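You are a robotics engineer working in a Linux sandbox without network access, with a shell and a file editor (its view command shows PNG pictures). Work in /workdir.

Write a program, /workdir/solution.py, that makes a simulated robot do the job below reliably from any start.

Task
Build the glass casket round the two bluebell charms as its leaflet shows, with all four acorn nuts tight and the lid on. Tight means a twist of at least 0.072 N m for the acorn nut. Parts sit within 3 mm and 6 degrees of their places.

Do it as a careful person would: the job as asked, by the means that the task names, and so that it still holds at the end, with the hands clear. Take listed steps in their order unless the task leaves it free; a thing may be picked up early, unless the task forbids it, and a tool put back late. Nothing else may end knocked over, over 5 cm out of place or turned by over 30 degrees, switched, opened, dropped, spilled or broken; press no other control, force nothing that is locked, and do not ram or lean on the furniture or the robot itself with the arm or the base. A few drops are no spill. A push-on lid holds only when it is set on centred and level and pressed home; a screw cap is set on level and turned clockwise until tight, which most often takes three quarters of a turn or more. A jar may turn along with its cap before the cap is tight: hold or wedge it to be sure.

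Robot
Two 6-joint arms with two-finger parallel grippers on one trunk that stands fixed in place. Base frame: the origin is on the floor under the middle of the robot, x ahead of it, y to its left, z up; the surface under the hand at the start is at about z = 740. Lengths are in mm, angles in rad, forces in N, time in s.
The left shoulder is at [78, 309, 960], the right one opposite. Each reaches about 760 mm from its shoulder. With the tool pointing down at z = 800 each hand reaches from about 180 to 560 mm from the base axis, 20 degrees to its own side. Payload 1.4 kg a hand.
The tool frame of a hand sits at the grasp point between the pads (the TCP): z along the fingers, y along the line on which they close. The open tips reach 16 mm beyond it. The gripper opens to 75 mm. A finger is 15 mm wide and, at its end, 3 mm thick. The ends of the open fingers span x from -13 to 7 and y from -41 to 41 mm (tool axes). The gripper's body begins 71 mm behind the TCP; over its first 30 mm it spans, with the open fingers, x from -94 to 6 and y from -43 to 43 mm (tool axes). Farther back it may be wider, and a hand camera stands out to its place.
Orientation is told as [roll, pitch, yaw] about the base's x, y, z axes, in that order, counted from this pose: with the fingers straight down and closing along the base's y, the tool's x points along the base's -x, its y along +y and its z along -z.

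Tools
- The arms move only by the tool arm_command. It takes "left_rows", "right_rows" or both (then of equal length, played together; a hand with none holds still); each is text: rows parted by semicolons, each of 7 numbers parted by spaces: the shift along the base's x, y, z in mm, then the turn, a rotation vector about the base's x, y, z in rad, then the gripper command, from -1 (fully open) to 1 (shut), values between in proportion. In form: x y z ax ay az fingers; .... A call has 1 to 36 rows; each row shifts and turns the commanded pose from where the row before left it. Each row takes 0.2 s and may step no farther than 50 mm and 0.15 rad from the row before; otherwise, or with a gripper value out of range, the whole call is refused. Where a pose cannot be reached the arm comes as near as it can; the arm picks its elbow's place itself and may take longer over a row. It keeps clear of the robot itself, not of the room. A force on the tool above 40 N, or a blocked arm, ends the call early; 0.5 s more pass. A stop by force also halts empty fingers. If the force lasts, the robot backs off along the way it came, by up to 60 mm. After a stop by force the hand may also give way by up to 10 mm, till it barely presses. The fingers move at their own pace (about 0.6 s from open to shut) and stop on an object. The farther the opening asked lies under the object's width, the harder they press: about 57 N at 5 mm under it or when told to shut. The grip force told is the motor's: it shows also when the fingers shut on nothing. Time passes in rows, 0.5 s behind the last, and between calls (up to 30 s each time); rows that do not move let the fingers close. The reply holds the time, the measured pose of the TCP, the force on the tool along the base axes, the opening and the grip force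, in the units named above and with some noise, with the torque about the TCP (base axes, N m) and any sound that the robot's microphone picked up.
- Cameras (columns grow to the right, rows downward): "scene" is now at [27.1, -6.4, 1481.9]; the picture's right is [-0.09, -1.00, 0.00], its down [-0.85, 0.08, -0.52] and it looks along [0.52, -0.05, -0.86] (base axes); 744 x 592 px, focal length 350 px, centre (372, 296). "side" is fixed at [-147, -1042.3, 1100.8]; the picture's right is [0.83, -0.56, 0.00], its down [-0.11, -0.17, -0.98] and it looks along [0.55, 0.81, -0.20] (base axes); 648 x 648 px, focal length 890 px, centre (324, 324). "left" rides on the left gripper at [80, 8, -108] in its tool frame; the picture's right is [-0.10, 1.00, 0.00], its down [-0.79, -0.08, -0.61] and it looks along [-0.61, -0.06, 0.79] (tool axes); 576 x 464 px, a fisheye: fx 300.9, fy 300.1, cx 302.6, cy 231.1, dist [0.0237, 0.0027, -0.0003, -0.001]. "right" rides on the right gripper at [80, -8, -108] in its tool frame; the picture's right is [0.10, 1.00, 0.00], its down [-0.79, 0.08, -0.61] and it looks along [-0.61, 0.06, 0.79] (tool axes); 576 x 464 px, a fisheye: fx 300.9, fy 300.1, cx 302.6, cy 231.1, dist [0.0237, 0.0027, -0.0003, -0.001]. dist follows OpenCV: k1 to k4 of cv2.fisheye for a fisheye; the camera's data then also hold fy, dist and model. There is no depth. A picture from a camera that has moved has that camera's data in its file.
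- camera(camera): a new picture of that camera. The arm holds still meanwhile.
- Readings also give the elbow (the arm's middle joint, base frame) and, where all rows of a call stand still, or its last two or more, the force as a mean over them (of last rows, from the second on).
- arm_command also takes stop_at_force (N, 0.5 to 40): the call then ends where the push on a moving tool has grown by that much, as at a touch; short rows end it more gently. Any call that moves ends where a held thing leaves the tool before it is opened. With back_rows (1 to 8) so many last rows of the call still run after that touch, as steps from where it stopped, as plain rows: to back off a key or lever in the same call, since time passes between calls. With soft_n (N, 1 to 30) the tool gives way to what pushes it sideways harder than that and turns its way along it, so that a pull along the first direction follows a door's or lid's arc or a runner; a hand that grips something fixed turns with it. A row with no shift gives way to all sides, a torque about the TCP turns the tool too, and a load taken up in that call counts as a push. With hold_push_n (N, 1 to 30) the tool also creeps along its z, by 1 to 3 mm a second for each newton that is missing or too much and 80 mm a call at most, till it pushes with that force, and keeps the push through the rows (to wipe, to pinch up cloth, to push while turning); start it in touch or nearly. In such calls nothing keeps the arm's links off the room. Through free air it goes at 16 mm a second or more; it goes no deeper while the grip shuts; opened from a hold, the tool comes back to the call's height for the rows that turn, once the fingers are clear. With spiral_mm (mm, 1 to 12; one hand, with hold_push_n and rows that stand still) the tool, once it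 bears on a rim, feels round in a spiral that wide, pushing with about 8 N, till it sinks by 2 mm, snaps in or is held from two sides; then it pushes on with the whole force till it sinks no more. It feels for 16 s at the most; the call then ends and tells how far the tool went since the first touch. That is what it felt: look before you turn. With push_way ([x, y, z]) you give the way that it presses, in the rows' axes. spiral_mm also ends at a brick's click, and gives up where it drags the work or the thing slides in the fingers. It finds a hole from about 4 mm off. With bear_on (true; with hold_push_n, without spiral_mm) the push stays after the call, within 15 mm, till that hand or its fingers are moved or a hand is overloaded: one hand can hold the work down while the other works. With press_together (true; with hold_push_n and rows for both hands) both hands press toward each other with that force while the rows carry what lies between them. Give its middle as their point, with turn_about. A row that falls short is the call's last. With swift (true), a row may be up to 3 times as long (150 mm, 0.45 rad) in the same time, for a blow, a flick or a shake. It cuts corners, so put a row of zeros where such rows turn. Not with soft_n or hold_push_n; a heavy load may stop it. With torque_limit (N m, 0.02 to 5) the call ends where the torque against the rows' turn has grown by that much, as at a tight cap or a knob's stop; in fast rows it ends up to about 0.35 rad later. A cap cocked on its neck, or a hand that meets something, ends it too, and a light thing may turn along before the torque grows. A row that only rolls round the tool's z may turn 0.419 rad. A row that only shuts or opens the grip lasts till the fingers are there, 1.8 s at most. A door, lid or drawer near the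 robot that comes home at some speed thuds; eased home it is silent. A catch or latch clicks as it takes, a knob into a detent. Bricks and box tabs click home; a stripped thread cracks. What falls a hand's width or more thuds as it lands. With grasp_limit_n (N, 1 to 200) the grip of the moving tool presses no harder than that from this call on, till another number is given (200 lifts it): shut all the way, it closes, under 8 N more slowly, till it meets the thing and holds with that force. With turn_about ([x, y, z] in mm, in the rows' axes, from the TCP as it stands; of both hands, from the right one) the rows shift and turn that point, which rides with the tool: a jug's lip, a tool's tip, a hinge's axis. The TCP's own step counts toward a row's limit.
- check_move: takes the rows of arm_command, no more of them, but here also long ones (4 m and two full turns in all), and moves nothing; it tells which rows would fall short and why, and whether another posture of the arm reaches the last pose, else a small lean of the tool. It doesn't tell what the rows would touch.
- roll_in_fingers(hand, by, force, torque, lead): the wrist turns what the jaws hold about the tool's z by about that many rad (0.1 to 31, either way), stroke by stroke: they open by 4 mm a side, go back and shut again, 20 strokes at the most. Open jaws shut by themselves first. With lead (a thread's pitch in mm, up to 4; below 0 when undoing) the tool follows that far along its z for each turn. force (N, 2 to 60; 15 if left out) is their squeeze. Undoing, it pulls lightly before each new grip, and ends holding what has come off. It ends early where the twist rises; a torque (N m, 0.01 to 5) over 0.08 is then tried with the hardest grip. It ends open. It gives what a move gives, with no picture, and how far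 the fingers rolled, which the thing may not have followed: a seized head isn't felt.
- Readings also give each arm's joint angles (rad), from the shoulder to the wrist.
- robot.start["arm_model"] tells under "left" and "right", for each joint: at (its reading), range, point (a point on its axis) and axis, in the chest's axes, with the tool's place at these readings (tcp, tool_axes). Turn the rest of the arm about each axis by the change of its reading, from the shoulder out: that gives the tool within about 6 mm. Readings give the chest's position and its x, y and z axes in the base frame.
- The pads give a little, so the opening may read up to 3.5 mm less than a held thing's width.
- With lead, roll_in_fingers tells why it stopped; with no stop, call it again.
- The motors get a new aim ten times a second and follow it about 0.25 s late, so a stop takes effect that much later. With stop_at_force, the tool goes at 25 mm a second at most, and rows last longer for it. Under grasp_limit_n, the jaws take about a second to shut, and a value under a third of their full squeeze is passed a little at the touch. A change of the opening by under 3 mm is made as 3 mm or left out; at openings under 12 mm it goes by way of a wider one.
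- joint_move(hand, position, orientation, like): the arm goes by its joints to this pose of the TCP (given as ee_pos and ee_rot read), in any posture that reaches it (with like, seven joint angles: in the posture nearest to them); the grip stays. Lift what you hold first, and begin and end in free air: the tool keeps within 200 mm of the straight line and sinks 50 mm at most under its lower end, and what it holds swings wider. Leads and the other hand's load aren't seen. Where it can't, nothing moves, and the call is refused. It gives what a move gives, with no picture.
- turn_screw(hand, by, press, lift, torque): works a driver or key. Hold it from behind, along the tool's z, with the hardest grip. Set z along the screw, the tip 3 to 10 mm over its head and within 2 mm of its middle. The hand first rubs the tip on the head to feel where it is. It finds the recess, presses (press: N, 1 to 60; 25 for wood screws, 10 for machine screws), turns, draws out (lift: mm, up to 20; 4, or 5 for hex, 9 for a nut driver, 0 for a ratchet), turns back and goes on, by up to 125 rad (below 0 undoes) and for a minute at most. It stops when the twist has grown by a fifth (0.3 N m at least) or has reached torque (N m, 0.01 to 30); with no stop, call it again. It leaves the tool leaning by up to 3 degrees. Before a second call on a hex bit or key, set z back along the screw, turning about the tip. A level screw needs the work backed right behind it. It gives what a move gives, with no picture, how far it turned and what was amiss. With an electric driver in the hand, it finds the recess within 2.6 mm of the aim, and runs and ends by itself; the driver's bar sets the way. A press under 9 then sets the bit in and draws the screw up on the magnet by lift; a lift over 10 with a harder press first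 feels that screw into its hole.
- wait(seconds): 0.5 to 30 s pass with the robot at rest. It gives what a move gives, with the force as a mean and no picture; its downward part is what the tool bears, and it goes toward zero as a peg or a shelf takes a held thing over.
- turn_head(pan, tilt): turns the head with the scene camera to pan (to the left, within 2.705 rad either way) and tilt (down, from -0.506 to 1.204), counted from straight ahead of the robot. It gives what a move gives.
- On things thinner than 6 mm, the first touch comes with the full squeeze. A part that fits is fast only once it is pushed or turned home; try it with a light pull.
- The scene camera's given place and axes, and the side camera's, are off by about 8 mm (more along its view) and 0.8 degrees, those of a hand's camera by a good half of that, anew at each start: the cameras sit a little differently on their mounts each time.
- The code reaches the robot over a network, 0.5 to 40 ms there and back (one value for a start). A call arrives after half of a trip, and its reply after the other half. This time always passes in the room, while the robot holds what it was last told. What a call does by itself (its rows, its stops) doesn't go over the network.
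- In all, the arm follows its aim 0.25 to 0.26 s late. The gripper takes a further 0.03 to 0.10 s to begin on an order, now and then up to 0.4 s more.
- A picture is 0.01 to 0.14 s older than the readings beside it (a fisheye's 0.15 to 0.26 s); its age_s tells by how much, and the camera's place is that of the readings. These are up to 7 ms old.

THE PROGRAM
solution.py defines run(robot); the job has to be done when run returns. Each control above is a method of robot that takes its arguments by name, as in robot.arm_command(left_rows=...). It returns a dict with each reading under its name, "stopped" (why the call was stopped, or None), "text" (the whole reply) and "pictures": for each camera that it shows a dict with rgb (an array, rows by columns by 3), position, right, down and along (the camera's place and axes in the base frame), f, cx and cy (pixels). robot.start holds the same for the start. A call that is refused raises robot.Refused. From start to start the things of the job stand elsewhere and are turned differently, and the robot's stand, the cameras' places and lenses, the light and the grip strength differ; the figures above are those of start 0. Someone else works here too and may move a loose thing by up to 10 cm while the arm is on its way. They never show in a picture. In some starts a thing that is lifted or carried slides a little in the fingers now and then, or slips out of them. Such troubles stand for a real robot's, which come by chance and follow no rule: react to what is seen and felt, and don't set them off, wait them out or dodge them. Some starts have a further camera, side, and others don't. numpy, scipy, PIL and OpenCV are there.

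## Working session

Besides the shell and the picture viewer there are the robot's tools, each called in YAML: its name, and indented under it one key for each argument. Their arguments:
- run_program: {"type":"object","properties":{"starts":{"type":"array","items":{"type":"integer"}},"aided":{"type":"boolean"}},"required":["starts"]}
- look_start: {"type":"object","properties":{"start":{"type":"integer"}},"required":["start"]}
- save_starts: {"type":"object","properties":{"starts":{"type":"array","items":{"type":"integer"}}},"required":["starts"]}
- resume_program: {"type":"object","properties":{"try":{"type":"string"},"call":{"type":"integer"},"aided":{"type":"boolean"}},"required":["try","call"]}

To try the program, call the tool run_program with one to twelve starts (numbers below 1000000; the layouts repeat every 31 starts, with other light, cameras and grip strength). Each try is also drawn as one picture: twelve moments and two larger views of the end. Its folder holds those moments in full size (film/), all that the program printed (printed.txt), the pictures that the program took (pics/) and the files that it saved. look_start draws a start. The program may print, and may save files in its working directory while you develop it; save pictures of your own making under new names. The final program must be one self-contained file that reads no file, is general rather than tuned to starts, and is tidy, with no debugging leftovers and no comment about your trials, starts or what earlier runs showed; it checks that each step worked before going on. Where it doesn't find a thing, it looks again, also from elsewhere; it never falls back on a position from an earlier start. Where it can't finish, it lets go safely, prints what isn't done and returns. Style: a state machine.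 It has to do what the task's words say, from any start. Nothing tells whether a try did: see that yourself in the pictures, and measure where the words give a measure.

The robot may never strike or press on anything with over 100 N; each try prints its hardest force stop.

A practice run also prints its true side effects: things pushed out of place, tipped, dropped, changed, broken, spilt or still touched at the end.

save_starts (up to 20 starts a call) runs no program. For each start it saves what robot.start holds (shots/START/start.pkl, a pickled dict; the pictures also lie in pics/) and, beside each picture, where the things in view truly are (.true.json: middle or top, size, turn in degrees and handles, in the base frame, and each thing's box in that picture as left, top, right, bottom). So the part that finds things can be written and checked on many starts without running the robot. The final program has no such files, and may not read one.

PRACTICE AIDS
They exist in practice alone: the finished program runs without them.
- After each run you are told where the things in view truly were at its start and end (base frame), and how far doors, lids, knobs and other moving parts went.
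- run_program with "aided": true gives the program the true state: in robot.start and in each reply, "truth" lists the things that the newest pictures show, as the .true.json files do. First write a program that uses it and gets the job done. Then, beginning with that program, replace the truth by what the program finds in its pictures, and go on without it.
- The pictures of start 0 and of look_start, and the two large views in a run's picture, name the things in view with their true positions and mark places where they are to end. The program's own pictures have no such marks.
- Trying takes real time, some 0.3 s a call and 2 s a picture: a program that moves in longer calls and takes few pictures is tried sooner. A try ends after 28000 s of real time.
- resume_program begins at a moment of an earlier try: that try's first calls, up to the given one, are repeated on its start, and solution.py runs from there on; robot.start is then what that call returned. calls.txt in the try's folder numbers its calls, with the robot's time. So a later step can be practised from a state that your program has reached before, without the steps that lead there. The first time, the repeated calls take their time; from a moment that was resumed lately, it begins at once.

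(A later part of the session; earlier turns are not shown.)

```bash
cd /workdir; cat src/d_arm.py src/e_scene.py
```

```text
# ---------------------------------------------------------------- one arm

# Joint zeros, give under gravity, play (shoulder turn, two wrist joints), and the tool's seat.
ERROR_SPREAD = np.r_[np.r_[[2.5] * 6, 0.15, 0.15, 0.6, 0.6, 0.1, 0.1, 0.1] * DEG, [0.8] * 3, [0.25 * DEG] * 3]
ERROR_GUESS = np.r_[np.r_[[0] * 6, 0.08, 0.08, 0.1, 0.1, -0.15, 0, 0] * DEG, [0] * 6]
PLAY = 0.15 * DEG


def error_basis(side, q, slack):
    """Matrix that turns the error parameters into link angles minus motor angles."""
    torque = gravity_torques(side, q)
    basis = np.c_[np.eye(6), np.diag(torque - (0, 10, 4.8, 0, 0, 0))[:, 1:5], np.zeros((6, 3))]
    basis[0, 10] = slack
    basis[3, 11], basis[4, 12] = np.tanh(torque[3:5] / 0.04)
    return basis


class Arm:
    """Moves a hand to true poses. `aim` is the commanded pose in the motors' own reckoning."""

    def __init__(self, rig, name):
        self.rig, self.name, self.side = rig, name, 1 if name == "left" else -1
        self.errors = ERROR_GUESS.copy()
        self.mount = nominal_mount(self.side)
        self.q, self.slack, self.grip = None, 0.0, -1.0
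        self.note(rig.robot.start)
        self.aim, self.aim_known = self.reading, False

    def note(self, reply):
        roll, pitch, yaw = reply[self.name + "_ee_rot"]
        self.reading = pose(rz(yaw) @ ry(pitch) @ rx(roll) @ DOWN, reply[self.name + "_ee_pos"])
        q = inverse(self.side, self.reading)[0]
        if self.q is not None:
            self.slack = np.clip(self.slack + (q[0] - self.q[0]) / PLAY, -1, 1)
        self.q, self.gap = q, reply[self.name + "_finger_gap"]
        self.force = np.array(reply[self.name + "_force"])

    def links(self, q, slack=0.0):
        return q + error_basis(self.side, q, slack) @ self.errors[:-6]

    def true(self, q, slack=0.0):
        return forward(self.side, self.links(q, slack)) @ twist(self.errors[-6:])

    @property
    def pose(self):
        return self.true(self.q, self.slack)

    def motors(self, T):
        links = inverse(self.side, T @ inv(twist(self.errors[-6:])))[0]
        q = links - self.errors[:6]
        return q + links - self.links(q)

    def spare(self, T):
        """Reach to spare at a pose, in mm; it is negative, too, near the end of a joint's range."""
        links, reach = inverse(self.side, T)
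        q = links - self.errors[:6]
        room = min((q - JOINT_LOW).min(), (JOINT_HIGH - q).min()) - 0.06
        extension = norm(FOREARM) * np.cos(q[2] - np.arctan2(FOREARM[2], FOREARM[0]))
        motor_reach = UPPER_ARM + norm(FOREARM) - np.sqrt(UPPER_ARM ** 2 + FOREARM @ FOREARM + 2 * UPPER_ARM * extension)
        return min(reach, motor_reach, 1000 * room)

    def azimuth(self, p):
        d = np.asarray(p)[:2] - shoulder(self.side)[:2]
        return np.arctan2(d[1], d[0])

    def distance(self, p):
        return norm(np.asarray(p)[:2] - shoulder(self.side)[:2])

    def rows(self, aims, hold):
        rows = []
        for aim in aims:
            rows.append(" ".join("%.5f" % v for v in (*between(self.aim, aim), self.grip)))
            self.aim = aim
        return rows + ["0 0 0 0 0 0 %.5f" % self.grip] * hold

    def send(self, aims, hold=2, **options):
        """Plays a row for each aim. Returns why the robot stopped early, or None."""
        rows = self.rows(aims, hold)
        for i in range(0, len(rows), 36):
            reply = self.rig.call("arm_command", **{self.name + "_rows": ";".join(rows[i:i + 36])}, **options)
            if reply["stopped"]:
                break
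        if reply["stopped"]:
            self.lose_aim()
        return reply["stopped"]

    def lose_aim(self):
        self.aim, self.aim_known = self.reading, False

    def regain_aim(self):
        """In free air, sets the commanded pose to a known one."""
        if self.aim_known:
            return
        R = self.reading[:3, :3] @ DOWN
        angles = [np.arctan2(R[2, 1], R[2, 2]), -np.arcsin(R[2, 0]), np.arctan2(R[1, 0], R[0, 0])]
        aim = self.reading
        try:
            self.rig.call("joint_move", hand=self.name, position=aim[:3, 3].tolist(),
                          orientation=[float(a) for a in angles], like=np.insert(self.q, 2, 0).tolist())
            self.aim, self.aim_known = aim, True
        except self.rig.robot.Refused:
            self.lose_aim()

    def swing(self, goals, pace=36.0, hold=2):
        """Goes through the poses by the joints."""
        aims, q0 = [], inverse(self.side, self.aim)[0]
        for goal in goals:
            q1 = self.motors(goal)
            way = [forward(self.side, q0 + (q1 - q0) * u) for u in np.linspace(0, 1, 7)]
            steps = np.array([between(a, b) for a, b in zip(way, way[1:])]) * 6
            length = max(norm(steps[:, :3], axis=1).max(), norm(steps[:, 3:], axis=1).max() * 290)
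            aims += [forward(self.side, q0 + (q1 - q0) * u) for u in eased(length, pace)]
            q0 = q1
        stopped = self.send(aims, hold)
        lag = between(self.aim, self.reading)
        if norm(lag[:3]) > 11 or norm(lag[3:]) > 2.5 * DEG:
            self.lose_aim()
        return stopped

    def glide(self, goal, pace=12.0, hold=2, start=None, **options):
        """Moves the aim along a straight line by as much as lies between `start` (the hand) and the goal."""
        start = self.pose if start is None else start
        step = between(start, goal)
        first, aims = forward(self.side, self.motors(start)), []
        for u in eased(max(norm(step[:3]), norm(step[3:]) * 200), pace):
            there = forward(self.side, self.motors(moved(start, step * u)))
            aims.append(pose(there[:3, :3] @ first[:3, :3].T @ self.aim[:3, :3],
                             self.aim[:3, 3] + there[:3, 3] - first[:3, 3]))
        return self.send(aims, hold, **options)

    def nudge(self, move, **options):
        return self.glide(shift(*move) @ self.pose, **options)

    def rise(self, height, pace=10.0):
        """Lifts the hand straight up, as far as the arm reaches."""
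        goal = shift(z=height) @ self.pose
        while goal[2, 3] > self.pose[2, 3] + 8 and self.spare(goal) < min(0, self.spare(self.pose)):
            goal = shift(z=-3) @ goal
        for _ in range(3):
            if goal[2, 3] - self.pose[2, 3] < 3:
                break
            self.glide(shift(z=max(self.push, -5) + 5) @ goal, pace, hold=1)

    def settle(self, goal, within=(1.0, 1.0, 2.0), turn=0.6 * DEG, tries=6, axes=np.eye(3)):
        """Corrects the hand's place until it is within the bounds along the given axes."""
        for _ in range(tries):
            now = self.pose
            miss = (goal[:3, 3] - now[:3, 3]) @ axes
            if (abs(miss) < within).all() and norm(log(goal[:3, :3] @ now[:3, :3].T)) < turn:
                return True
            miss *= abs(miss) > 0.5 * np.array(within)
            if self.glide(pose(goal[:3, :3], now[:3, 3] + axes @ miss), hold=1):
                break
        return False

    def open_to(self, gap):
        self.grip = float(np.clip(1 - gap / 37.5, -1, 1))
        self.send([], hold=2)

    @property
    def push(self):
        """How far the aim lies below the hand: some mm in free air, and about 1 more for each newton."""
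        return self.reading[2, 3] - self.aim[2, 3]

    def relax(self, push=0.0):
        if self.aim_known and self.push > push + 1:
            self.send([shift(z=self.push - push) @ self.aim], hold=0)

    def shut(self, force):
        self.grip = 1.0
        self.send([], hold=2, grasp_limit_n=force)
        return self.gap

    def look(self):
        view = View(self.rig.robot.camera(camera=self.name)["pictures"][self.name])
        view.arm, view.q, view.slack, view.gap = self, self.q, self.slack, self.gap
        view.pose = self.pose @ self.mount
        for solid in gripper_solids(self.gap):
            view.hide(apply(inv(self.mount), solid))
        if self.gap > 70:
            self.open_view = copy.copy(view)
        return view

    def find_mount(self, views):
        """Finds the camera's true seat from the open fingers in its pictures."""
        shape, nominal = open_gripper_shape(self.side), nominal_mount(self.side)
        spread, bare = (6, 6, 6, 0.01, 0.01, 0.01), [View(view.picture) for view in views]
        for view in bare:
            view.pose = nominal
        guesses = [shift(*nominal[:3, 2] * z) for z in range(-15, 16, 3)]
        seat = best(refine([view], shape, guess, spread, prior=np.eye(4))
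                    for view in bare[:3] for guess in slide(view, shape, guesses, 20)[:3])
        seat = refine(bare, shape, seat.pose, spread, 3, np.eye(4))
        self.mount = inv(seat.pose) @ nominal
        return seat.score


def eased(length, pace):
    """Fractions of a way, in steps no longer than `pace`, with a gentle start and end."""
    count = int(np.ceil(length / pace + 1e-9))
    if count < 3:
        return np.arange(1, count + 1) / count
    steps = np.r_[0.4, np.ones(count), 0.6, 0.25]
    return np.cumsum(steps) / steps.sum()


# ---------------------------------------------------------------- both arms and their calibration

class Rig:
    """The robot. Sightings of parts that rest on the table tell how far its arms are from their readings."""

    def __init__(self, robot):
        self.robot, self.scene = robot, Scene()
        self.arms = [Hand(self, "left"), Hand(self, "right")]
        self.left, self.right = self.arms
        self.anchors, self.levels, self.sightings, self.calibrated = [], [], [], False
        self.covariance = np.diag(np.tile(ERROR_SPREAD, 2) ** 2)

    def call(self, control, **arguments):
        self.reply = getattr(self.robot, control)(**arguments)
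        for arm in self.arms:
            arm.note(self.reply)
        return self.reply

    def other(self, arm):
        return self.arms[arm is self.left]

    def _misfit(self, arm, q, slack, seen, anchor):
        """Where a part was seen relative to its anchor, and how that changes with the parameters."""
        n = len(ERROR_SPREAD)
        basis = error_basis(arm.side, q, slack)
        end, points, axes = chain(arm.side, q + basis @ arm.errors[:-6])
        tool = end @ twist(arm.errors[-6:])
        T, W = tool @ arm.mount @ seen, flat(*self.anchors[anchor])
        p, R = T[:3, 3], tool[:3, :3]
        J, i, k = np.zeros((6, 2 * n + 4 * len(self.anchors))), n * self.arms.index(arm), 2 * n + 4 * anchor
        J[:, i:i + n - 6] = np.c_[np.cross(axes, p - points), axes].T @ basis
        J[:3, i + n - 6:i + n - 3] = J[3:, i + n - 3:i + n] = R
        J[:3, i + n - 3:i + n] = np.cross(R.T, p - tool[:3, 3]).T
        J[0, k] = J[1, k + 1] = J[2, k + 2] = J[5, k + 3] = -1
        return between(W, T), J

    def learn(self, view, fit, level, anchor=None):
        """Takes in a sighting of a part lying at that level. Returns its anchor: a new one if it has moved."""
        noise = np.linalg.inv(fit.information + np.diag([0.1] * 3 + [1e3] * 3))
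        noise = 3 * noise + np.diag([0.45] * 3 + [0.07 * DEG] * 3) ** 2
        sighting = (view.arm, view.q, view.slack, inv(view.pose) @ fit.pose)
        if anchor is not None:
            miss, J = self._misfit(*sighting, anchor)
            if miss @ np.linalg.solve(J @ self.covariance @ J.T + noise, miss) > 90:
                anchor = None
        if anchor is None:
            anchor = len(self.anchors)
            self.anchors.append(np.array([*fit.pose[:2, 3], level, heading(fit.pose)]))
            self.levels.append(level)
        self.sightings.append((*sighting, anchor, np.linalg.inv(noise)))
        self._solve()
        view.pose = view.arm.true(view.q, view.slack) @ view.arm.mount
        fit.pose = view.pose @ sighting[3]
        return anchor

    def _solve(self):
        n = len(ERROR_SPREAD)
        prior = np.r_[np.tile(ERROR_SPREAD, 2), np.tile([300, 300, 0.5, 3], len(self.anchors))] ** -2.0
        for _ in range(12):
            H, g = np.diag(prior), np.zeros(len(prior))
            g[:2 * n] = prior[:2 * n] * np.concatenate([arm.errors - ERROR_GUESS for arm in self.arms])
            g[2 * n + 2::4] = prior[2 * n + 2::4] * (np.array(self.anchors)[:, 2] - self.levels)
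            for *sighting, weight in self.sightings:
                miss, J = self._misfit(*sighting)
                used = np.flatnonzero(J.any(0))
                JW = J[:, used].T @ weight / np.sqrt(1 + miss @ weight @ miss / 12)
                H[np.ix_(used, used)] += JW @ J[:, used]
                g[used] += JW @ miss
            self.covariance = np.linalg.inv(H)
            step = -self.covariance @ g
            for arm, change in zip(self.arms, step[:2 * n].reshape(2, n)):
                arm.errors += change
            for anchor, change in zip(self.anchors, step[2 * n:].reshape(-1, 4)):
                anchor += change
            if -step @ g < 0.3:
                break


# ---------------------------------------------------------------- what is on the table

def centred(x, y, low, high):
    return (-x, -y, low), (x, y, high)


def patch(x, y, z, pitch=12.0):
    return [(a, b, z) for a in np.linspace(-x, x, int(2 * x / pitch) + 2) for b in np.linspace(-y, y, int(2 * y / pitch) + 2)]


def frame(x, y, z, pitch=10.0):
    return [p for p in patch(x, y, z, pitch) if abs(p[0]) == x or abs(p[1]) == y]


def pane_shape(half):
    shape = Shape()
    add_pane(shape, half)
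    return shape


SHAPES = {"base": base_shape(), "rim": rim_shape(), "lid": lid_shape(), "cushion": cushion_shape(),
          "disc": disc_shape(), "bail": add_bail(Shape()), "charm": add_bail(disc_shape()),
          "nut": nut_shape(), "walled base": base_shape((0, 1, 2, 10, 11)), "rack": rack_shape((0, 0, 0, 0)),
          "nut board": Convex(np.array(frame(135, 35, 0) + frame(135, 35, BOARD))),
          "long pane": pane_shape(54), "short pane": pane_shape(34)}
SOLIDS = {
    "base": [centred(65, 45, 0, FLOOR)] + [((x - 6, y - 6, 0), (x + 6, y + 6, POST_TOP)) for x, y in STUDS]
    + [((x - 2, y - 2, 0), (x + 2, y + 2, STUD_TOP)) for x, y in STUDS],
    "rim": [((-64, y - 6.5, 0), (64, y + 6.5, RIM_THICK)) for y in (-37.5, 37.5)]
    + [((x - 6.5, -44, 0), (x + 6.5, 44, RIM_THICK)) for x in (-57.5, 57.5)],
    "lid": [centred(56, 36, 0, 10), centred(7, 7, 0, 26)],
    "cushion": [centred(49, 29, 0, 12)],
    "charm": [centred(16.5, 7, 0, 8), centred(7, 16.5, 0, 8), centred(13, 13, 0, 11), ((0, -5, 2), (35, 5, 7))],
    "nut": [centred(6, 6, 0, 14), centred(3, 3, 0, 18)],
    "rack": [centred(65, 95, 0, BOARD)] + [((-29, y - 8, 0), (29, y + 8, 20)) for y in (-72, -24, 24, 72)],
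    "long pane": [centred(54, 1.5, 0, PANE_HEIGHT)],
    "short pane": [centred(34, 1.5, 0, PANE_HEIGHT)],
    "rim board": [centred(70, 50, 0, BOARD)] + [((x - 4, -46, 0), (x + 4, 46, RIM_REST)) for x in (-36, 36)],
    "nut board": [centred(135, 35, 0, BOARD)],
    "bead board": [centred(85, 75, 0, BOARD), centred(62, 62, 0, 30), ((-70, -330, 0), (70, -110, 70)), ((-90, -520, 0), (90, -330, 140))],
    "leaflet": [((z * LEAFLET_LEAN - 3, -214, 0), (200, 214, z + 20)) for z in range(0, 260, 20)],
    "wall": [((15, -900, 0), (300, 900, 900))],
    "slab": [((-200, -445, 810), (155, 445, 890))],
    "guard": [((-200, -460, 795), (172, 460, 900))],
}


class Thing:
    def __init__(self, kind, T):
        self.anchor, self.groove, self.parts, self.views = None, None, {}, []
        self.seated, self.misses, self.failures = False, 0, []
        self.become(kind, T)

    def become(self, kind, T):
        self.kind, self.pose, self.solids, self.studied = kind, T, np.array(SOLIDS[kind], float), False

    @property
    def shape(self):
        if not self.parts:
            return SHAPES[self.kind]
        walled = any(part.kind == "rim" for part in self.parts)
        shape = Shape().join(SHAPES["walled base" if walled else self.kind], np.eye(4))
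        for part, seat in self.parts.items():
            shape.join(part.shape, seat, edges=part.kind == "rim" and part.seated or self.kind == "rack")
        return shape

    def put(self, T):
        """Sets the pose of the thing and of the parts that it carries."""
        self.pose = T
        for part, seat in self.parts.items():
            part.pose = T @ seat

    @property
    def middle(self):
        return apply(self.pose, self.solids[0].mean(0))

    def corners(self):
        return apply(self.pose, box_corners(self.solids[:, 0].min(0), self.solids[:, 1].max(0)))

    def bodies(self, first=0):
        return [apply(self.pose, box_corners(low, high)) for low, high in self.solids[first:]]

    @property
    def place(self):
        return self.pose[:3, 3]

    def distance(self, points):
        """How far each point is outside the thing."""
        local = apply(inv(self.pose), points)[:, None]
        outside = np.maximum(self.solids[:, 0] - local, local - self.solids[:, 1])
        return (norm(np.maximum(outside, 0), axis=2) + np.minimum(outside.max(2), 0)).min(1)

    def skin(self, pitch=9.0):
        """Points all over the thing's boxes, in its own frame."""
        grids = [itertools.product(*(np.linspace(a, b, int((b - a) / pitch) + 2) for a, b in zip(low, high)))
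                 for low, high in self.solids]
        return np.array([point for grid in grids for point in grid])


class Scene:
    def __init__(self):
        self.things, self.outline = [], None

    def add(self, kind, T):
        self.things.append(Thing(kind, T))
        return self.things[-1]

    def all(self, *kinds):
        return [thing for thing in self.things if thing.kind in kinds]

    def one(self, kind):
        return self.all(kind)[0]

    def inside(self, points):
        """How far points are from the table's edge, inward."""
        return np.array([cv2.pointPolygonTest(self.outline, (float(p[0]), float(p[1])), True) for p in points])

    def free_around(self, points, ignore=()):
        """For points on the table, the distance to the nearest thing or edge."""
        points = np.c_[points[:, :2], np.full(len(points), TABLE + 4)]
        return np.min([self.inside(points)] + [thing.distance(points) for thing in self.things if thing not in ignore], axis=0)

    def clearance(self, points, ignore=(), table=True):
        """The least distance of the points from the things and the table."""
        least = min(points[:, 2].min() - TABLE, 40) if table else 40
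        for thing in self.things:
            if thing in ignore:
                continue
            corners = thing.corners()
            near = points[((points > corners.min(0) - least) & (points < corners.max(0) + least)).all(1)]
            if len(near):
                least = min(least, thing.distance(near).min())
            if least <= 0:
                break
        return least


# ---------------------------------------------------------------- moving among the things

SPARE = 18.0


class Hand(Arm):
    """An arm that knows the scene and what it holds."""

    def __init__(self, rig, name):
        super().__init__(rig, name)
        self.scene, self.held, self.hold, self.least_gap = rig.scene, None, None, 0.0
        self.parked = self.busy = False

    def send(self, aims, hold=2, **options):
        stopped = super().send(aims, hold, **options)
        if self.held is not None:
            self.held.put(self.pose @ self.hold)
            thing, slipped = self.held, "left the tool" in (stopped or "")
            if slipped:
                super().send([], hold=4)
            if self.gap < self.least_gap:
                self.held = None
                thing.put(flat(*thing.place[:2], TABLE, heading(thing.pose)))
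                raise Lost(thing, "slipped out of the fingers")
            if slipped:
                raise Lost(thing, "has shifted in the fingers")
        return stopped

    def points(self, gap=None):
        points = hand_points(self.gap if gap is None else gap)
        return points if self.held is None else np.vstack([points, apply(self.hold, self.held.skin())])

    def room(self, T, gap=None, ignore=(), table=True):
        return self.scene.clearance(placed(self.side, T, self.points(gap)), (*ignore, self.held), table)

    def way_room(self, poses):
        """The least clearance on the way that `swing` takes through the poses."""
        points, least = self.points(), 40
        joints = [inverse(self.side, T)[0] for T in poses]
        for q0, q1 in zip(joints, joints[1:]):
            for u in np.linspace(0, 1, int(abs(q1 - q0).max() / 0.04) + 3):
                T = forward(self.side, q0 + (q1 - q0) * u)
                least = min(least, self.scene.clearance(placed(self.side, T, points), [self.held]))
                if least < 0:
                    return least
        return least

    def within_reach(self, T, spare=SPARE):
        """The pose, drawn toward the shoulder as far as it has to be."""
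        inward = -np.r_[unit(T[:2, 3] - shoulder(self.side)[:2]), 0]
        for _ in range(40):
            q, reach = inverse(self.side, T)
            if min(reach, 1000 * (JOINT_HIGH[3] - 0.06 - q[3] + self.errors[3])) > spare:
                break
            T = shift(*3 * inward) @ T
        return T

    def raised(self, T, level, inward):
        rise = max(level - apply(T, self.points())[:, 2].min(), 0)
        back = unit(shoulder(self.side)[:2] - T[:2, 3]) * np.clip(self.distance(T[:3, 3]) - 280, 0, inward)
        return self.within_reach(shift(*back, rise) @ T) if rise or inward else T

    def travel(self, goal):
        """Goes to a pose, over the things where the direct way is not clear."""
        other = self.rig.other(self)
        if not other.parked and not other.busy:
            other.park()
        self.parked = False
        self._route(goal)

    def way_to(self, goal):
        start = self.pose
        if norm(between(start, goal)[:3]) < 60 and self.way_room([start, goal]) >= min(20, self.room(start), self.room(goal)) - 1.5:
            return [goal]
        ways = []
        for level, inward in [(level, 0) for level in range(750, 961, 30)] + [(870, 80), (930, 80), (900, 160)]:
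            aloft = [self.raised(T, level, inward) for T in (start, goal)]
            lack = max(20 - self.way_room(aloft), *(min(20, self.room(T)) - 1.5 - self.way_room([T, high])
                                                    for T, high in zip((start, goal), aloft)))
            ways.append((lack, aloft + [goal]))
            if lack <= 0:
                break
        return min(ways[::-1], key=lambda way: way[0])[1]

    def _route(self, goal):
        way = self.way_to(goal)
        if not self.aim_known and self.room(self.pose) < 12 and len(way) > 1:
            self.glide(way[0], pace=20, hold=0)
        if self.room(self.pose) >= 12:
            self.regain_aim()
        stopped = self.swing([T for T in way if T is goal or norm(between(self.pose, T)) > 3], pace=36 if self.held is None else 24)
        if stopped:
            raise Trouble("the %s arm was stopped: %s" % (self.name, stopped))

    def park(self):
        self._route(hand_pose((200, 500 * self.side, 1000), 0.95 * self.side))
        self.parked = True

    def viewpoint(self, target, turn=0.0, tilt=0.0, lean=0.0, distance=90.0, aside=(15, 0)):
        """A clear pose within reach, near the one asked for, from which the camera sees the target."""
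        for more_tilt, more_distance in sorted(itertools.product(np.arange(0, 0.9, 0.1), range(0, 160, 15)),
                                               key=lambda more: more[0] * 150 + more[1]):
            for less_turn in (1, 0.7, 0.4, 0):
                T = hand_pose((0, 0, 0), self.azimuth(target) + turn * less_turn, tilt + more_tilt, lean)
                T[:3, 3] = target - T[:3, :3] @ (*aside, distance + more_distance)
                if self.spare(T) > SPARE and self.distance(T[:3, 3]) > 170 and self.room(T) > 20:
                    return T
        raise Trouble("the %s hand finds no place to look from" % self.name)

    def overlook(self, target, turn):
        """A clear pose from which the camera looks down on a small thing, steeply and from near by. With its cost."""
        choices = []
        for pitch, roll, ahead, distance in itertools.product(
                np.arange(-0.3, 1.1, 0.1), np.sign(turn) * np.arange(0.4, 2, 0.3), (-30, 0, 40, 80), (55, 75, 100, 140, 190)):
            R = rz(self.azimuth(target)) @ ry(-pitch) @ rz(roll) @ DOWN
            T = pose(R, target - R @ (ahead, 0, distance))
            line = target - apply(T, self.mount[:3, 3])
            slope = np.arccos(-unit(line)[2])
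            cost = norm(line) + 150 * abs(slope - 0.45) + 20 * abs(roll - turn) + 30 * abs(pitch) + 0.2 * abs(ahead)
            choices.append((cost + 100 * (ahead < 0 and distance < 140), T))
        return next(((cost, T) for cost, T in sorted(choices, key=lambda choice: choice[0])
                     if self.spare(T) > SPARE and self.distance(T[:3, 3]) > 150 and self.room(T, 75) > 20), (np.inf, None))
```

```bash
cd /workdir; cat src/f_sight.py src/f_small.py src/g_handling.py
```

```text
# ---------------------------------------------------------------- finding the large parts again

def in_sight(view, thing, share=0.55, within=300):
    eye = apply(inv(thing.pose), view.pose[:3, 3])
    return norm(eye) < within and len(edge_pixels(view, thing.shape, thing.pose)[0]) > share * len(thing.shape.edges(eye)[0])


RESTING = (20, 20, 0.2, 0.002, 0.002, 0.15)
LEVEL, NEARLY_LEVEL = (20, 20, 0.5, 0.004, 0.004, 0.15), (20, 20, 3, 0.02, 0.02, 0.15)
PLATES = ("base", "cushion", "rack", "rim board", "nut board")


def rest_level(T):
    return TABLE + RIM_REST * (T[2, 3] > TABLE + 8)


def rests(kind, T):
    """Whether a large part at that pose stands level on the table, or the rim on its board."""
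    return slant(T) < 3 * DEG and abs(T[2, 3] - (rest_level(T) if kind == "rim" else TABLE)) < 6


def chart_of(scene, view, but=(), margin=3, plates=False):
    """The chart of a picture, with the things in `but` left out, or all of them but their flat tops."""
    bodies = [body for thing in but if thing.kind not in ("wall", "guard") for body in thing.bodies(plates and thing.kind in PLATES)]
    return Chart(view.without(*bodies, margin=margin), GRID[scene.free_around(GRID) > 15])


def past_load(view):
    """The view without what the hand holds."""
    return view if view.arm.held is None else view.without(*view.arm.held.bodies())


def fit_standing(view, shape, T, span):
    """Fits a shape that stands about level, within `span` pixels of pose T."""
    guesses = [moved(T, np.r_[0, 0, 0, 0, 0, turn]) for turn in np.arange(-3, 4) * 0.03]
    free = search(view, shape, T, span)
    starts = [T] + slide(view, shape, guesses, span, True)[:4] + ([] if free.pose is None else [levelled(free.pose)])
    fits = sorted((refine([view], shape, start, LEVEL, 4, T) for start in starts), key=lambda fit: -fit.score)
    return best(refine([view], shape, fit.pose, NEARLY_LEVEL, 3) for fit in fits[:3]), free


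def sight(rig, view, thing, span=12, least=0.3, within=0, turn=0.25):
    """Fits a part that stands level on the table or its board, and learns from it. Tells whether it was found.

    With `within`, the part is first sought by its colours that far around.
    """
    shape, guess, clear = thing.shape, thing.pose, past_load(view)
    if within:
        rough = chart_of(rig.scene, clear).locate(paint_of(thing), guess, within, turn)
        say('   rough', thing.kind, rough.score, dif(guess, rough.pose))
        if rough.score < 0.25:
            return False
        guess = rough.pose
    fit = fit_standing(clear, shape, guess, span)[0] if rig.calibrated else search(clear, shape, guess, span)
    say('   fit', thing.kind, fit.score, fit.count, fit.pose is not None and dif(guess, fit.pose))
    if fit.score < least or slant(fit.pose) > 12 * DEG or rig.calibrated and not rests(thing.kind, fit.pose):
        return False
    thing.anchor = rig.learn(view, fit, rest_level(guess), thing.anchor)
    for other in rig.scene.things:
        if other.anchor is not None:
            other.put(flat(*rig.anchors[other.anchor]))
    clear.pose = view.pose
    thing.put(levelled(refine([clear], shape, fit.pose, RESTING, 3, thing.pose).pose))
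    return True


def register(view, thing, span=8):
    """Takes the camera's pose from a large part in the picture, however that stands."""
    standing, free = fit_standing(past_load(view), thing.shape, thing.pose, span)
    fit = free if free.score > standing.score + 0.02 else standing
    if fit.score < 0.25:
        raise Lost(thing)
    view.pose = thing.pose @ inv(fit.pose) @ view.pose


def fit_fallen(scene, view, thing, place):
    """A large part near that place, level or leaning on other things."""
    chart, tilts = chart_of(scene, view), np.arange(-60, 61, 12) * DEG
    rough = [chart.locate(paint_of(thing), flat(*place[:2], TABLE + z, 0), 110, np.pi / 2) for z in range(0, 61, 12)]
    starts = [fit.pose @ shift(z=6) @ pose(rz(turn) @ rot((a, b, 0))) @ shift(z=-6) for fit in sorted(rough, key=lambda fit: -fit.score)[:3]
              for a, b, turn in itertools.product(tilts, tilts, (-0.12, 0, 0.12))]
    fits = [refine([view], thing.shape, T) for T in slide(view, thing.shape, starts, 22)[:25]]
    base = scene.one("base")
    return best(fit for fit in fits if fit.pose[2, 3] > TABLE - 6 and fit.count > 50
                and (thing is base or base.distance(apply(fit.pose, thing.skin())).min() > -4))


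CALIBRATION_VIEWS = ((0, 0.3, 0, 130), (-0.9, 0.1, 0.2, 110), (-1.8, 0, -0.2, 90), (-0.7, 0.7, 0, 80), (0, -0.4, 0.1, 80),
                     (0.6, 0.6, -0.1, 90), (1.8, 0.1, 0.2, 90), (1.0, -0.3, -0.2, 80), (0, 0, 0, 70))


def calibrate(rig, arm, things):
    """Looks at known parts from many sides, to learn the arm's errors and its camera's seat."""
    things = sorted(things, key=lambda thing: arm.distance(thing.place))
    views = []
    for k, (turn, tilt, lean, distance) in enumerate(CALIBRATION_VIEWS):
        target = things[0] if tilt < 0 else things[k % len(things)]
        arm.travel(arm.viewpoint(target.place + (0, 0, 15), turn, tilt, lean, distance + 40 * (k < 2)))
        views.append(arm.look())
        if k == 1:
            arm.find_mount(views)
        for view in views if k == 1 else views[-1:] if k > 1 else ():
            for thing in things:
                view.pose = arm.true(view.q, view.slack) @ arm.mount
                if in_sight(view, thing):
                    sight(rig, view, thing, 15, within=70 * (k < 3 or thing.anchor is None))
    arm.find_mount(views)


# ---------------------------------------------------------------- finding charms and nuts from close by

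def span_of(view, place, mm):
    return int(mm * view.focal[0] / norm(place - view.pose[:3, 3])) + 2


def levels_at(scene, place, margin):
    """The heights at which a small thing may lie within that margin of a place, lowest first."""
    tops = [(TABLE, -np.inf)]
    for thing in scene.all(*PLATES):
        corner = thing.solids[0, 1] - (0, 0, 1.5 * (thing.kind == "cushion"))
        tops.append((thing.place[2] + corner[2], (abs(apply(inv(thing.pose), place)[:2]) - corner[:2]).max()))
    floor = max(top for top, outside in tops if outside < -margin)
    return sorted(top for top, outside in tops if outside < margin and top >= floor)


def bail_merit(view, T):
    """How well the picture shows a dark bail where a charm at pose T would have it."""
    points, uv, _, normal = edge_pixels(view, SHAPES["bail"], T)
    if len(points) < 4:
        return 0.0
    core = np.c_[np.minimum(points[:, 0], BAIL[0]), 0 * points[:, 0], points[:, 2]]
    inside, outside = (view.sample(view.pixel(apply(T, core + (points - core) * k))[None])[0] for k in (0.45, 1.7))
    darker = np.log((outside[:, 1:].sum(1) + 8) / (inside[:, 1:].sum(1) + 8))
    return np.clip(darker, -0.2, 0.45).sum() / 20


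def fit_charm(scene, views, place, spread):
    """A charm lying near that place, level or leaning on something. The last view counts most."""
    views, levels = [view.lit(place) for view in views], levels_at(scene, place, spread + 6)
    view, disc = views[-1], SHAPES["disc"]
    guesses = [flat(*place[:2], z, 0) for z in levels]
    level = best(refine([view], disc, T, RESTING, 4) for T in slide(view, disc, guesses, span_of(view, place, spread), True))
    if level.pose is None:
        return level
    middle, leaning = apply(level.pose, (0, 0, 5)), []
    for a in np.arange(8) * np.pi / 4:
        start = pose(rot(rz(a)[:, 0] * 20 * DEG), view.on_level(view.pixel(middle), levels[0] + 11)) @ shift(z=-5)
        leaning.append(refine(views, disc, start, (20, 20, 1, 0.1, 0.1, 0.01), 6))
    leaning = best(fit for fit in leaning if 6 * DEG < slant(fit.pose) < 40 * DEG)
    rival = np.mean([refine([v], disc, level.pose, RESTING, 4).score for v in views])
    fit, free = (leaning, (20, 20, 0.2, 0.004, 0.004, 0.1)) if leaning.score > rival + 0.02 else (level, RESTING)
    turns = [fit.pose @ pose(rz(a)) for a in np.arange(0, 360, 3) * DEG]
    merits = [np.mean([bail_merit(v, T) for v in views]) for T in turns]
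    fit = refine([view], SHAPES["charm"], turns[np.argmax(merits)], free, 3)
    fit.bail = max(merits)
    return fit


def lying(place, yaw, level):
    """Pose of a nut that lies with its middle at that place and its dome toward yaw."""
    return pose(rz(yaw) @ ry(np.pi / 2), (*place[:2], level + 6.45)) @ shift(z=-NUT_MIDDLE)


NUT_MIDDLE = 7.0


def outline_match(view, T, span):
    """Slides a nut's outline over the brass in the picture. Gives the match and the shift in pixels."""
    outline = cv2.convexHull(view.pixel(apply(T, SHAPES["nut"].skin)).astype(np.float32))[:, 0]
    corner, size = np.floor(outline.min(0)) - 4, np.ptp(outline, axis=0).astype(int) + 10
    fine = np.zeros(4 * size[::-1], np.uint8)
    cv2.fillConvexPoly(fine, np.round(((outline - corner + 0.5) * 4 - 0.5) * 8).astype(np.int32), 255, shift=3)
    inside = cv2.resize(fine, size, interpolation=cv2.INTER_AREA).astype(np.float32) / 255
    around = cv2.dilate(inside, cv2.getStructuringElement(cv2.MORPH_ELLIPSE, (7, 7))) - inside
    grid = np.dstack(np.meshgrid(*(corner[i] - span + np.arange(size[i] + 2 * span) for i in (0, 1))))
    yellow, shown = view.sample(grid)[..., 0], view.shows(grid)
    full = max(np.sort((yellow * shown).ravel())[-int(0.35 * inside.sum()) - 1], 34)
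    brass = np.clip((yellow / full - 0.62) / 0.22, -1, 1) * shown
    match = cv2.matchTemplate(brass.astype(np.float32), inside - 0.7 * around, cv2.TM_CCORR) / (inside + 0.7 * around).sum()
    away = norm(np.indices(match.shape) - span, axis=0) / span
    y, x = np.unravel_index((match - 0.1 * away ** 2 - (away > 1)).argmax(), match.shape)
    return match[y, x], np.array([x, y]) - span


def hole_merit(view, T):
    """Where the flat end of a nut at pose T faces the camera: whether its dark hole is there."""
    facing = np.clip((unit(T[:3, 3] - view.pose[:3, 3]) @ T[:3, 2] - 0.1) / 0.3, 0, 1)
    spots = [(x, y, 0.8) for x in (-1, 0, 1) for y in (-1, 0, 1)] + list(SHAPES["nut"].skin[40:160:4] * (0.6, 0.6, 1))
    light = view.sample(view.pixel(apply(T, spots))[None])[0].sum(1)
    return facing * np.clip((0.55 - np.sort(light[:9])[2] / (np.percentile(light[9:], 75) + 1)) / 0.2, -1, 1)


def stands(thing):
    return thing.kind == "nut" and slant(thing.pose) < 0.5


def fit_nut(scene, views, place, spread, upright):
    """A nut near that place, in a few views; the last one gives the pose. `upright` tells what to expect."""
    brass, fits = [view.brass() for view in views], []
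    for level in levels_at(scene, place, spread + 6):
        for T in [flat(*place[:2], level, 0)] + [lying(place, yaw, level) for yaw in np.arange(16) * np.pi / 8]:
            middle, poses, score = apply(T, (0, 0, NUT_MIDDLE)), [], 0
            for view, yellow in zip(views, brass):
                match, move = outline_match(yellow, T, span_of(view, middle, spread))
                poses.append(shift(*(view.on_level(view.pixel(middle) + move, middle[2]) - middle)) @ T)
                score += (match + 0.1 * hole_merit(view, poses[-1])) / len(views)
            borne = level == levels_at(scene, apply(poses[-1], (0, 0, NUT_MIDDLE)), 3)[-1]
            fits.append((score - 0.15 * (not borne), poses))
    finer = []
    for score, poses in sorted(fits, key=lambda fit: -fit[0] - (upright and slant(fit[1][0]) < 0.5))[:6]:
        free = (20, 20, 0.02, 0.002, 0.002, 0.002 if slant(poses[0]) < 0.5 else 0.12)
        parts = [refine([view], SHAPES["nut"], T, free, 3) for view, T in zip(brass, poses)]
        score += np.mean([part.score + 0.1 * hole_merit(view, part.pose) for view, part in zip(views, parts)])
        apart = between(parts[0].pose @ shift(z=NUT_MIDDLE), parts[-1].pose @ shift(z=NUT_MIDDLE))
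        score -= 0.03 * max(norm(apart[:3]) - 2, 0) + 0.3 * max(abs(apart[5]) - 0.1, 0)
        finer.append(Fit(parts[-1].pose, score - 0.1 * ((slant(poses[0]) < 0.5) != upright)))
    return best(finer)


# ---------------------------------------------------------------- ways to hold the parts

TIP_CORNERS = np.array([(6.7, 0, 16.8), (-4.2, 0, 16.2)])
TILTS = np.arange(-35, 46, 5) * DEG
QUARTERS = np.arange(4) * np.pi / 2
HALVES = QUARTERS[::2]
COVERS = ("rim", "lid")


class Grip:
    """The tool's pose on a thing, with the width between the pads and the opening to come in with.

    The fingertips go no lower than `floor`; at 0, they feel for what the thing lies on.
    """

    def __init__(self, point, yaw, tilt, depth, floor, width, opening, force, cost=0.0, lean=0.0):
        T = hand_pose((0, 0, 0), yaw, tilt, lean)
        T[:3, 3] = point - T[:3, :3] @ (1, 0, 16.5 - depth)
        T[2, 3] += max(floor - apply(T, TIP_CORNERS)[:, 2].min(), 0)
        self.pose, self.tilt, self.width, self.opening, self.force, self.cost = T, tilt, width, opening, force, cost
        self.feels = apply(T, TIP_CORNERS)[:, 2].min() < 0.01 and floor == 0


def grips(thing):
    if thing.kind == "base":
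        return [Grip((x, y, 47), yaw, tilt, 12, 0, 12, 34, 60, abs(tilt) * 10)
                for x, y in STUDS for yaw in QUARTERS for tilt in TILTS]
    if thing.kind == "cushion":
        return [Grip((0, 0, 6), yaw, tilt, 4, 2, 58, 75, 35, abs(tilt - 0.1) * 10) for yaw in HALVES for tilt in TILTS]
    if thing.kind == "charm":
        across = [Grip((0, 0, 3), yaw + turn, tilt, 4.5, 0, 34, 46, 25, abs(tilt) * 10 + abs(turn) * 2)
                  for yaw in HALVES for turn in np.arange(-45, 46, 15) * DEG for tilt in TILTS]
        # From the disc's far side to the tip of the bail.
        along = [Grip(rz(turn) @ (15 * np.cos(turn) - 6, -15 * np.sin(turn), 3), yaw + turn + np.pi / 2, tilt, 4.5, 0, 34, 66, 25,
                      abs(tilt) * 10 + 8 + abs(turn) * 15) for yaw in HALVES for turn in np.arange(-15, 16, 5) * DEG for tilt in TILTS]
        return across + along
    if thing.kind == "lid":
        return [Grip((0, 0, 21), yaw, tilt, 7, 12, 14, 34, 40, abs(tilt) * 10 + 6 * abs(np.cos(yaw)))
                for yaw in np.arange(12) * np.pi / 6 for tilt in TILTS]
    if thing.kind == "rim":
        bars = [(x, y, 0) for x in (-15, 0, 15) for y in (37.5, -37.5)]
        bars += [(x, y, np.pi / 2) for x in (57.5, -57.5) for y in (-15, 0, 15)]
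        floor = -4 if thing.place[2] > TABLE + 8 else 0
        return [Grip((x, y, 2), along + yaw, tilt, 5, floor, 13, 24, 60, abs(tilt) * 8 + np.hypot(x, y) / 15 - 2.5)
                for x, y, along in bars for yaw in HALVES for tilt in TILTS]
    if thing.kind == "nut":
        return upright_nut_grips(TILTS) if stands(thing) else LYING_NUT_GRIPS
    return [Grip((0, 0, PANE_HEIGHT - 7), yaw, tilt, 8, 0, 3, 20, 50, abs(tilt) * 10) for yaw in HALVES for tilt in TILTS]


def seating_grips(thing):
    """The grips from which the camera sees well enough how a part goes to its seat."""
    choices = [grip for grip in grips(thing) if thing.kind != "charm" or abs(grip.tilt) < 21 * DEG and grip.opening < 50]
    for grip in choices if thing.kind in COVERS else ():
        grip.cost += max(grip.tilt / DEG - 20, 0)
    return choices


def rail_grips(lean=0.0):
    """Grips on the rack's rails. One that leans must be light, or it would tip the rack."""
    return [Grip((0, (k - 1.5) * PANE_PITCH, 15), yaw, tilt, 4, 10, 15.8, 30, 8 if lean else 40, abs(tilt) * 10, lean)
            for k in range(4) for yaw in HALVES for tilt in TILTS]


def rake_grips():
    """Grips near the end of one of the rim's bars, with the fingers pointing along it."""
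    ends = [(-39.5 * s, y, (1 - s) * np.pi / 2) for s in (1, -1) for y in (37.5, -37.5)]
    ends += [(x, -19 * s, s * np.pi / 2) for s in (1, -1) for x in (57.5, -57.5)]
    return [Grip((x, y, 2.7), yaw, tilt, 0, -1.5, 13, 24, 60) for x, y, yaw in ends for tilt in np.arange(35, 56, 4) * DEG]


def upright_nut_grips(tilts):
    return [Grip((0, 0, 4), yaw, tilt, 5.5, 0, 12.8, 26, 30, abs(tilt) * 10)
            for yaw in np.arange(24) * np.pi / 12 for tilt in tilts]


def lying_nut_grip(yaw, skew, tilt, aside=0.0):
    """A grip across a lying nut. `pointing` tells how far the fingers lean toward its flat end."""
    width = 12.8 * np.cos(skew) + 16 * abs(np.sin(skew))
    grip = Grip(rz(yaw + skew) @ (aside, 0, 6.4), yaw + skew, tilt, 7, 0, 12.8, width + 14, 30, abs(tilt) * 4 + abs(skew) * 15 + abs(aside))
    grip.pointing = -tilt * np.cos(yaw) * (skew == aside == 0)
    if skew == aside == 0:
        grip.pose[0, 3] -= apply(grip.pose, TIP_CORNERS)[:, 0].min() + NUT_MIDDLE - 0.6 if grip.pointing > 0.2 else 2
    grip.pose = inv(lying((0, 0), 0, 0)) @ grip.pose
    return grip


LYING_NUT_GRIPS = [lying_nut_grip(*way) for way in itertools.product(HALVES, np.arange(-80, 81, 20) * DEG, TILTS)]
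LYING_NUT_GRIPS += [lying_nut_grip(*way) for way in itertools.product(HALVES, np.arange(-80, 91, 10) * DEG, TILTS[1::3], (-3, 3))]
UPRIGHTING_GRIPS = [grip for grip in LYING_NUT_GRIPS if grip.pointing > 0.4]


class Plan:
    def __init__(self, arm, grip, target, cost):
        self.arm, self.grip, self.target, self.cost = arm, grip, target, cost


def reach_cost(arm, T, lift=15):
    """How near the arm is to the end of its reach at a pose, and that much above it."""
    spare = arm.spare(T)
    if spare >= 8:
        spare = min(spare, arm.spare(shift(z=lift) @ T))
    return np.inf if spare < 8 or arm.distance(T[:3, 3]) < 130 else max(45 - spare, 0) ** 2 / 150


def seating_cost(arm, T):
    return 2 * reach_cost(arm, T, 60)


def failure_cost(arm, grip, thing):
    return 6 * sum(other is arm and norm(between(failed.pose, grip.pose)[3:]) < 0.22 for other, failed in thing.failures)


def room_cost(arm, T, gap, thing, ignore=()):
    """How tight it is for the hand to come down to a pose."""
    points = placed(arm.side, T, hand_points(gap))
    if thing.kind in ("charm", "nut"):
        points[:, 2] = np.maximum(points[:, 2], points[:, 2].min() + 5)
    ignore = [thing, *thing.parts, *ignore]
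    room = min(arm.scene.clearance(points + (0, 0, z), ignore, table=False) for z in (0, 12, 30))
    room = min(room, apply(T, BULK_POINTS)[:, 2].min() - TABLE - 5)
    return np.inf if room < 0.5 else max(7 - room, 0) ** 2 / 4


def pick_cost(rig, thing, ignore=(), choices=None):
    """How hard it is to pick a thing up, at best."""
    picks = [(grip.cost + reach_cost(arm, thing.pose @ grip.pose), arm, grip) for arm in rig.arms for grip in choices or grips(thing)]
    least = np.inf
    for cost, arm, grip in sorted(picks, key=lambda pick: pick[0]):
        if cost < least:
            least = min(least, cost + room_cost(arm, thing.pose @ grip.pose, grip.opening, thing, ignore))
    return least


def plan(rig, thing, targets, choices=None, arms=None, end_cost=reach_cost):
    """The best arm and grip to bring a thing to one of the targets (pose, cost), or None."""
    chosen, least, picks = None, np.inf, []
    for arm, grip in itertools.product(arms or rig.arms, grips(thing) if choices is None else choices):
        picks.append((grip.cost + failure_cost(arm, grip, thing) + reach_cost(arm, thing.pose @ grip.pose), arm, grip))
    for cost, arm, grip in sorted(picks, key=lambda pick: pick[0]):
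        if cost >= least:
            break
        cost += room_cost(arm, thing.pose @ grip.pose, grip.opening, thing)
        if cost >= least:
            continue
        ends = [(cost + extra + end_cost(arm, target @ grip.pose), target)
                for target, extra in (targets(grip) if callable(targets) else targets) if cost + extra < least]
        for total, target in sorted(ends, key=lambda end: end[0])[:60]:
            if total >= least:
                break
            total += room_cost(arm, target @ grip.pose, grip.width + 6, thing)
            if total < least:
                chosen, least = Plan(arm, grip, target, total), total
    return chosen


def endings(rig, thing, targets, choices, count=30):
    """The best ways to hold a thing at the targets: (cost, arm, grip)."""
    ways = sorted(((grip.cost + extra + seating_cost(arm, target @ grip.pose), arm, grip, target)
                   for arm, grip, (target, extra) in itertools.product(rig.arms, choices, targets)), key=lambda way: way[0])
    found = []
    for cost, arm, grip, target in ways:
        if cost == np.inf or len(found) == count:
            break
        cost += room_cost(arm, target @ grip.pose, grip.width + 6, thing)
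        if cost < np.inf:
            found.append((cost, arm, grip))
    return found


def onward_cost(ways, T):
    return min((cost + reach_cost(arm, T @ grip.pose) for cost, arm, grip in ways), default=np.inf)


# ---------------------------------------------------------------- picking up and setting down

def above(arm, T, height):
    return arm.within_reach(shift(z=height) @ T, 8)


def grasp(arm, thing, grip):
    """Comes down on a thing from just above, and shuts the hand on it."""
    goal, touches = thing.pose @ grip.pose, grip.feels and (thing.kind == "nut" or slant(thing.pose) < 3 * DEG)
    if arm.glide(shift(z=4) @ goal, hold=1):
        raise Trouble("the hand met something over the " + thing.kind)
    if touches:
        arm.settle(shift(z=2.5) @ goal, (1.2, 1.2, 2.5), 1.0 * DEG, 4)
        high = press_down(arm, goal, 0, beyond=4)
        say('   touch', high, dif(goal, arm.pose))
        if high > {"nut": 6.5, "charm": 5}.get(thing.kind, 3.5):
            raise Trouble("the fingers came down on the " + thing.kind)
    else:
        arm.settle(goal, (1.5, 1.5, 1.0), 1.0 * DEG, 5)
        arm.relax()
    gap = arm.shut(grip.force)
    if not max(grip.width - 5, 1) < gap < grip.opening - 6:
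        release(arm, grip.opening)
        raise Lost(thing, "was missed by the fingers")
    hold = inv(arm.pose) @ shift(z=(arm.pose[2, 3] - goal[2, 3]) * touches) @ thing.pose
    hold[1, 3] -= apply(hold, grip.pose[:3, 3])[1]
    arm.held, arm.hold, arm.least_gap, thing.anchor = thing, hold, 0.55 * gap, None


def release(arm, opening, rise=45):
    arm.held = None
    arm.open_to(opening)
    arm.rise(rise, 15)


def press_down(arm, goal, press=3.0, beyond=8.0, follow=True):
    """Lowers the hand until it bears on something or is beyond the goal. Tells how far above the goal it ends."""
    if arm.pose[2, 3] - goal[2, 3] > 9:
        arm.glide(shift(z=4) @ goal, pace=6, hold=1)
    heights = [np.inf, arm.pose[2, 3]]
    for _ in range(14 + int(press / 2)):
        move = (goal[:3, 3] - arm.pose[:3, 3]) * (follow and arm.push < 4)
        stopped = arm.nudge((*np.clip(move[:2], -0.7, 0.7), -2.5), hold=1)
        heights.append(arm.pose[2, 3])
        bears = arm.push > 7.5 + press and heights[-3] - heights[-1] < 1.6
        if stopped or bears or heights[-1] < goal[2, 3] - beyond:
            break
    return heights[-1] - goal[2, 3]


def wiggle(arm, radius):
    """Works the hand round in a small spiral and back to its middle, keeping its push."""
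    u = np.arange(1, 25) / 24
    size, angle = radius * np.minimum(np.sqrt(u / 0.7), (1 - u) / 0.3), 8 * np.pi * u
    arm.send([moved(arm.aim, np.array([r * np.cos(a), r * np.sin(a), 0, 0, 0, r / 300 * np.sin(2.3 * a)]))
              for r, a in zip(size, angle)], hold=1)
```

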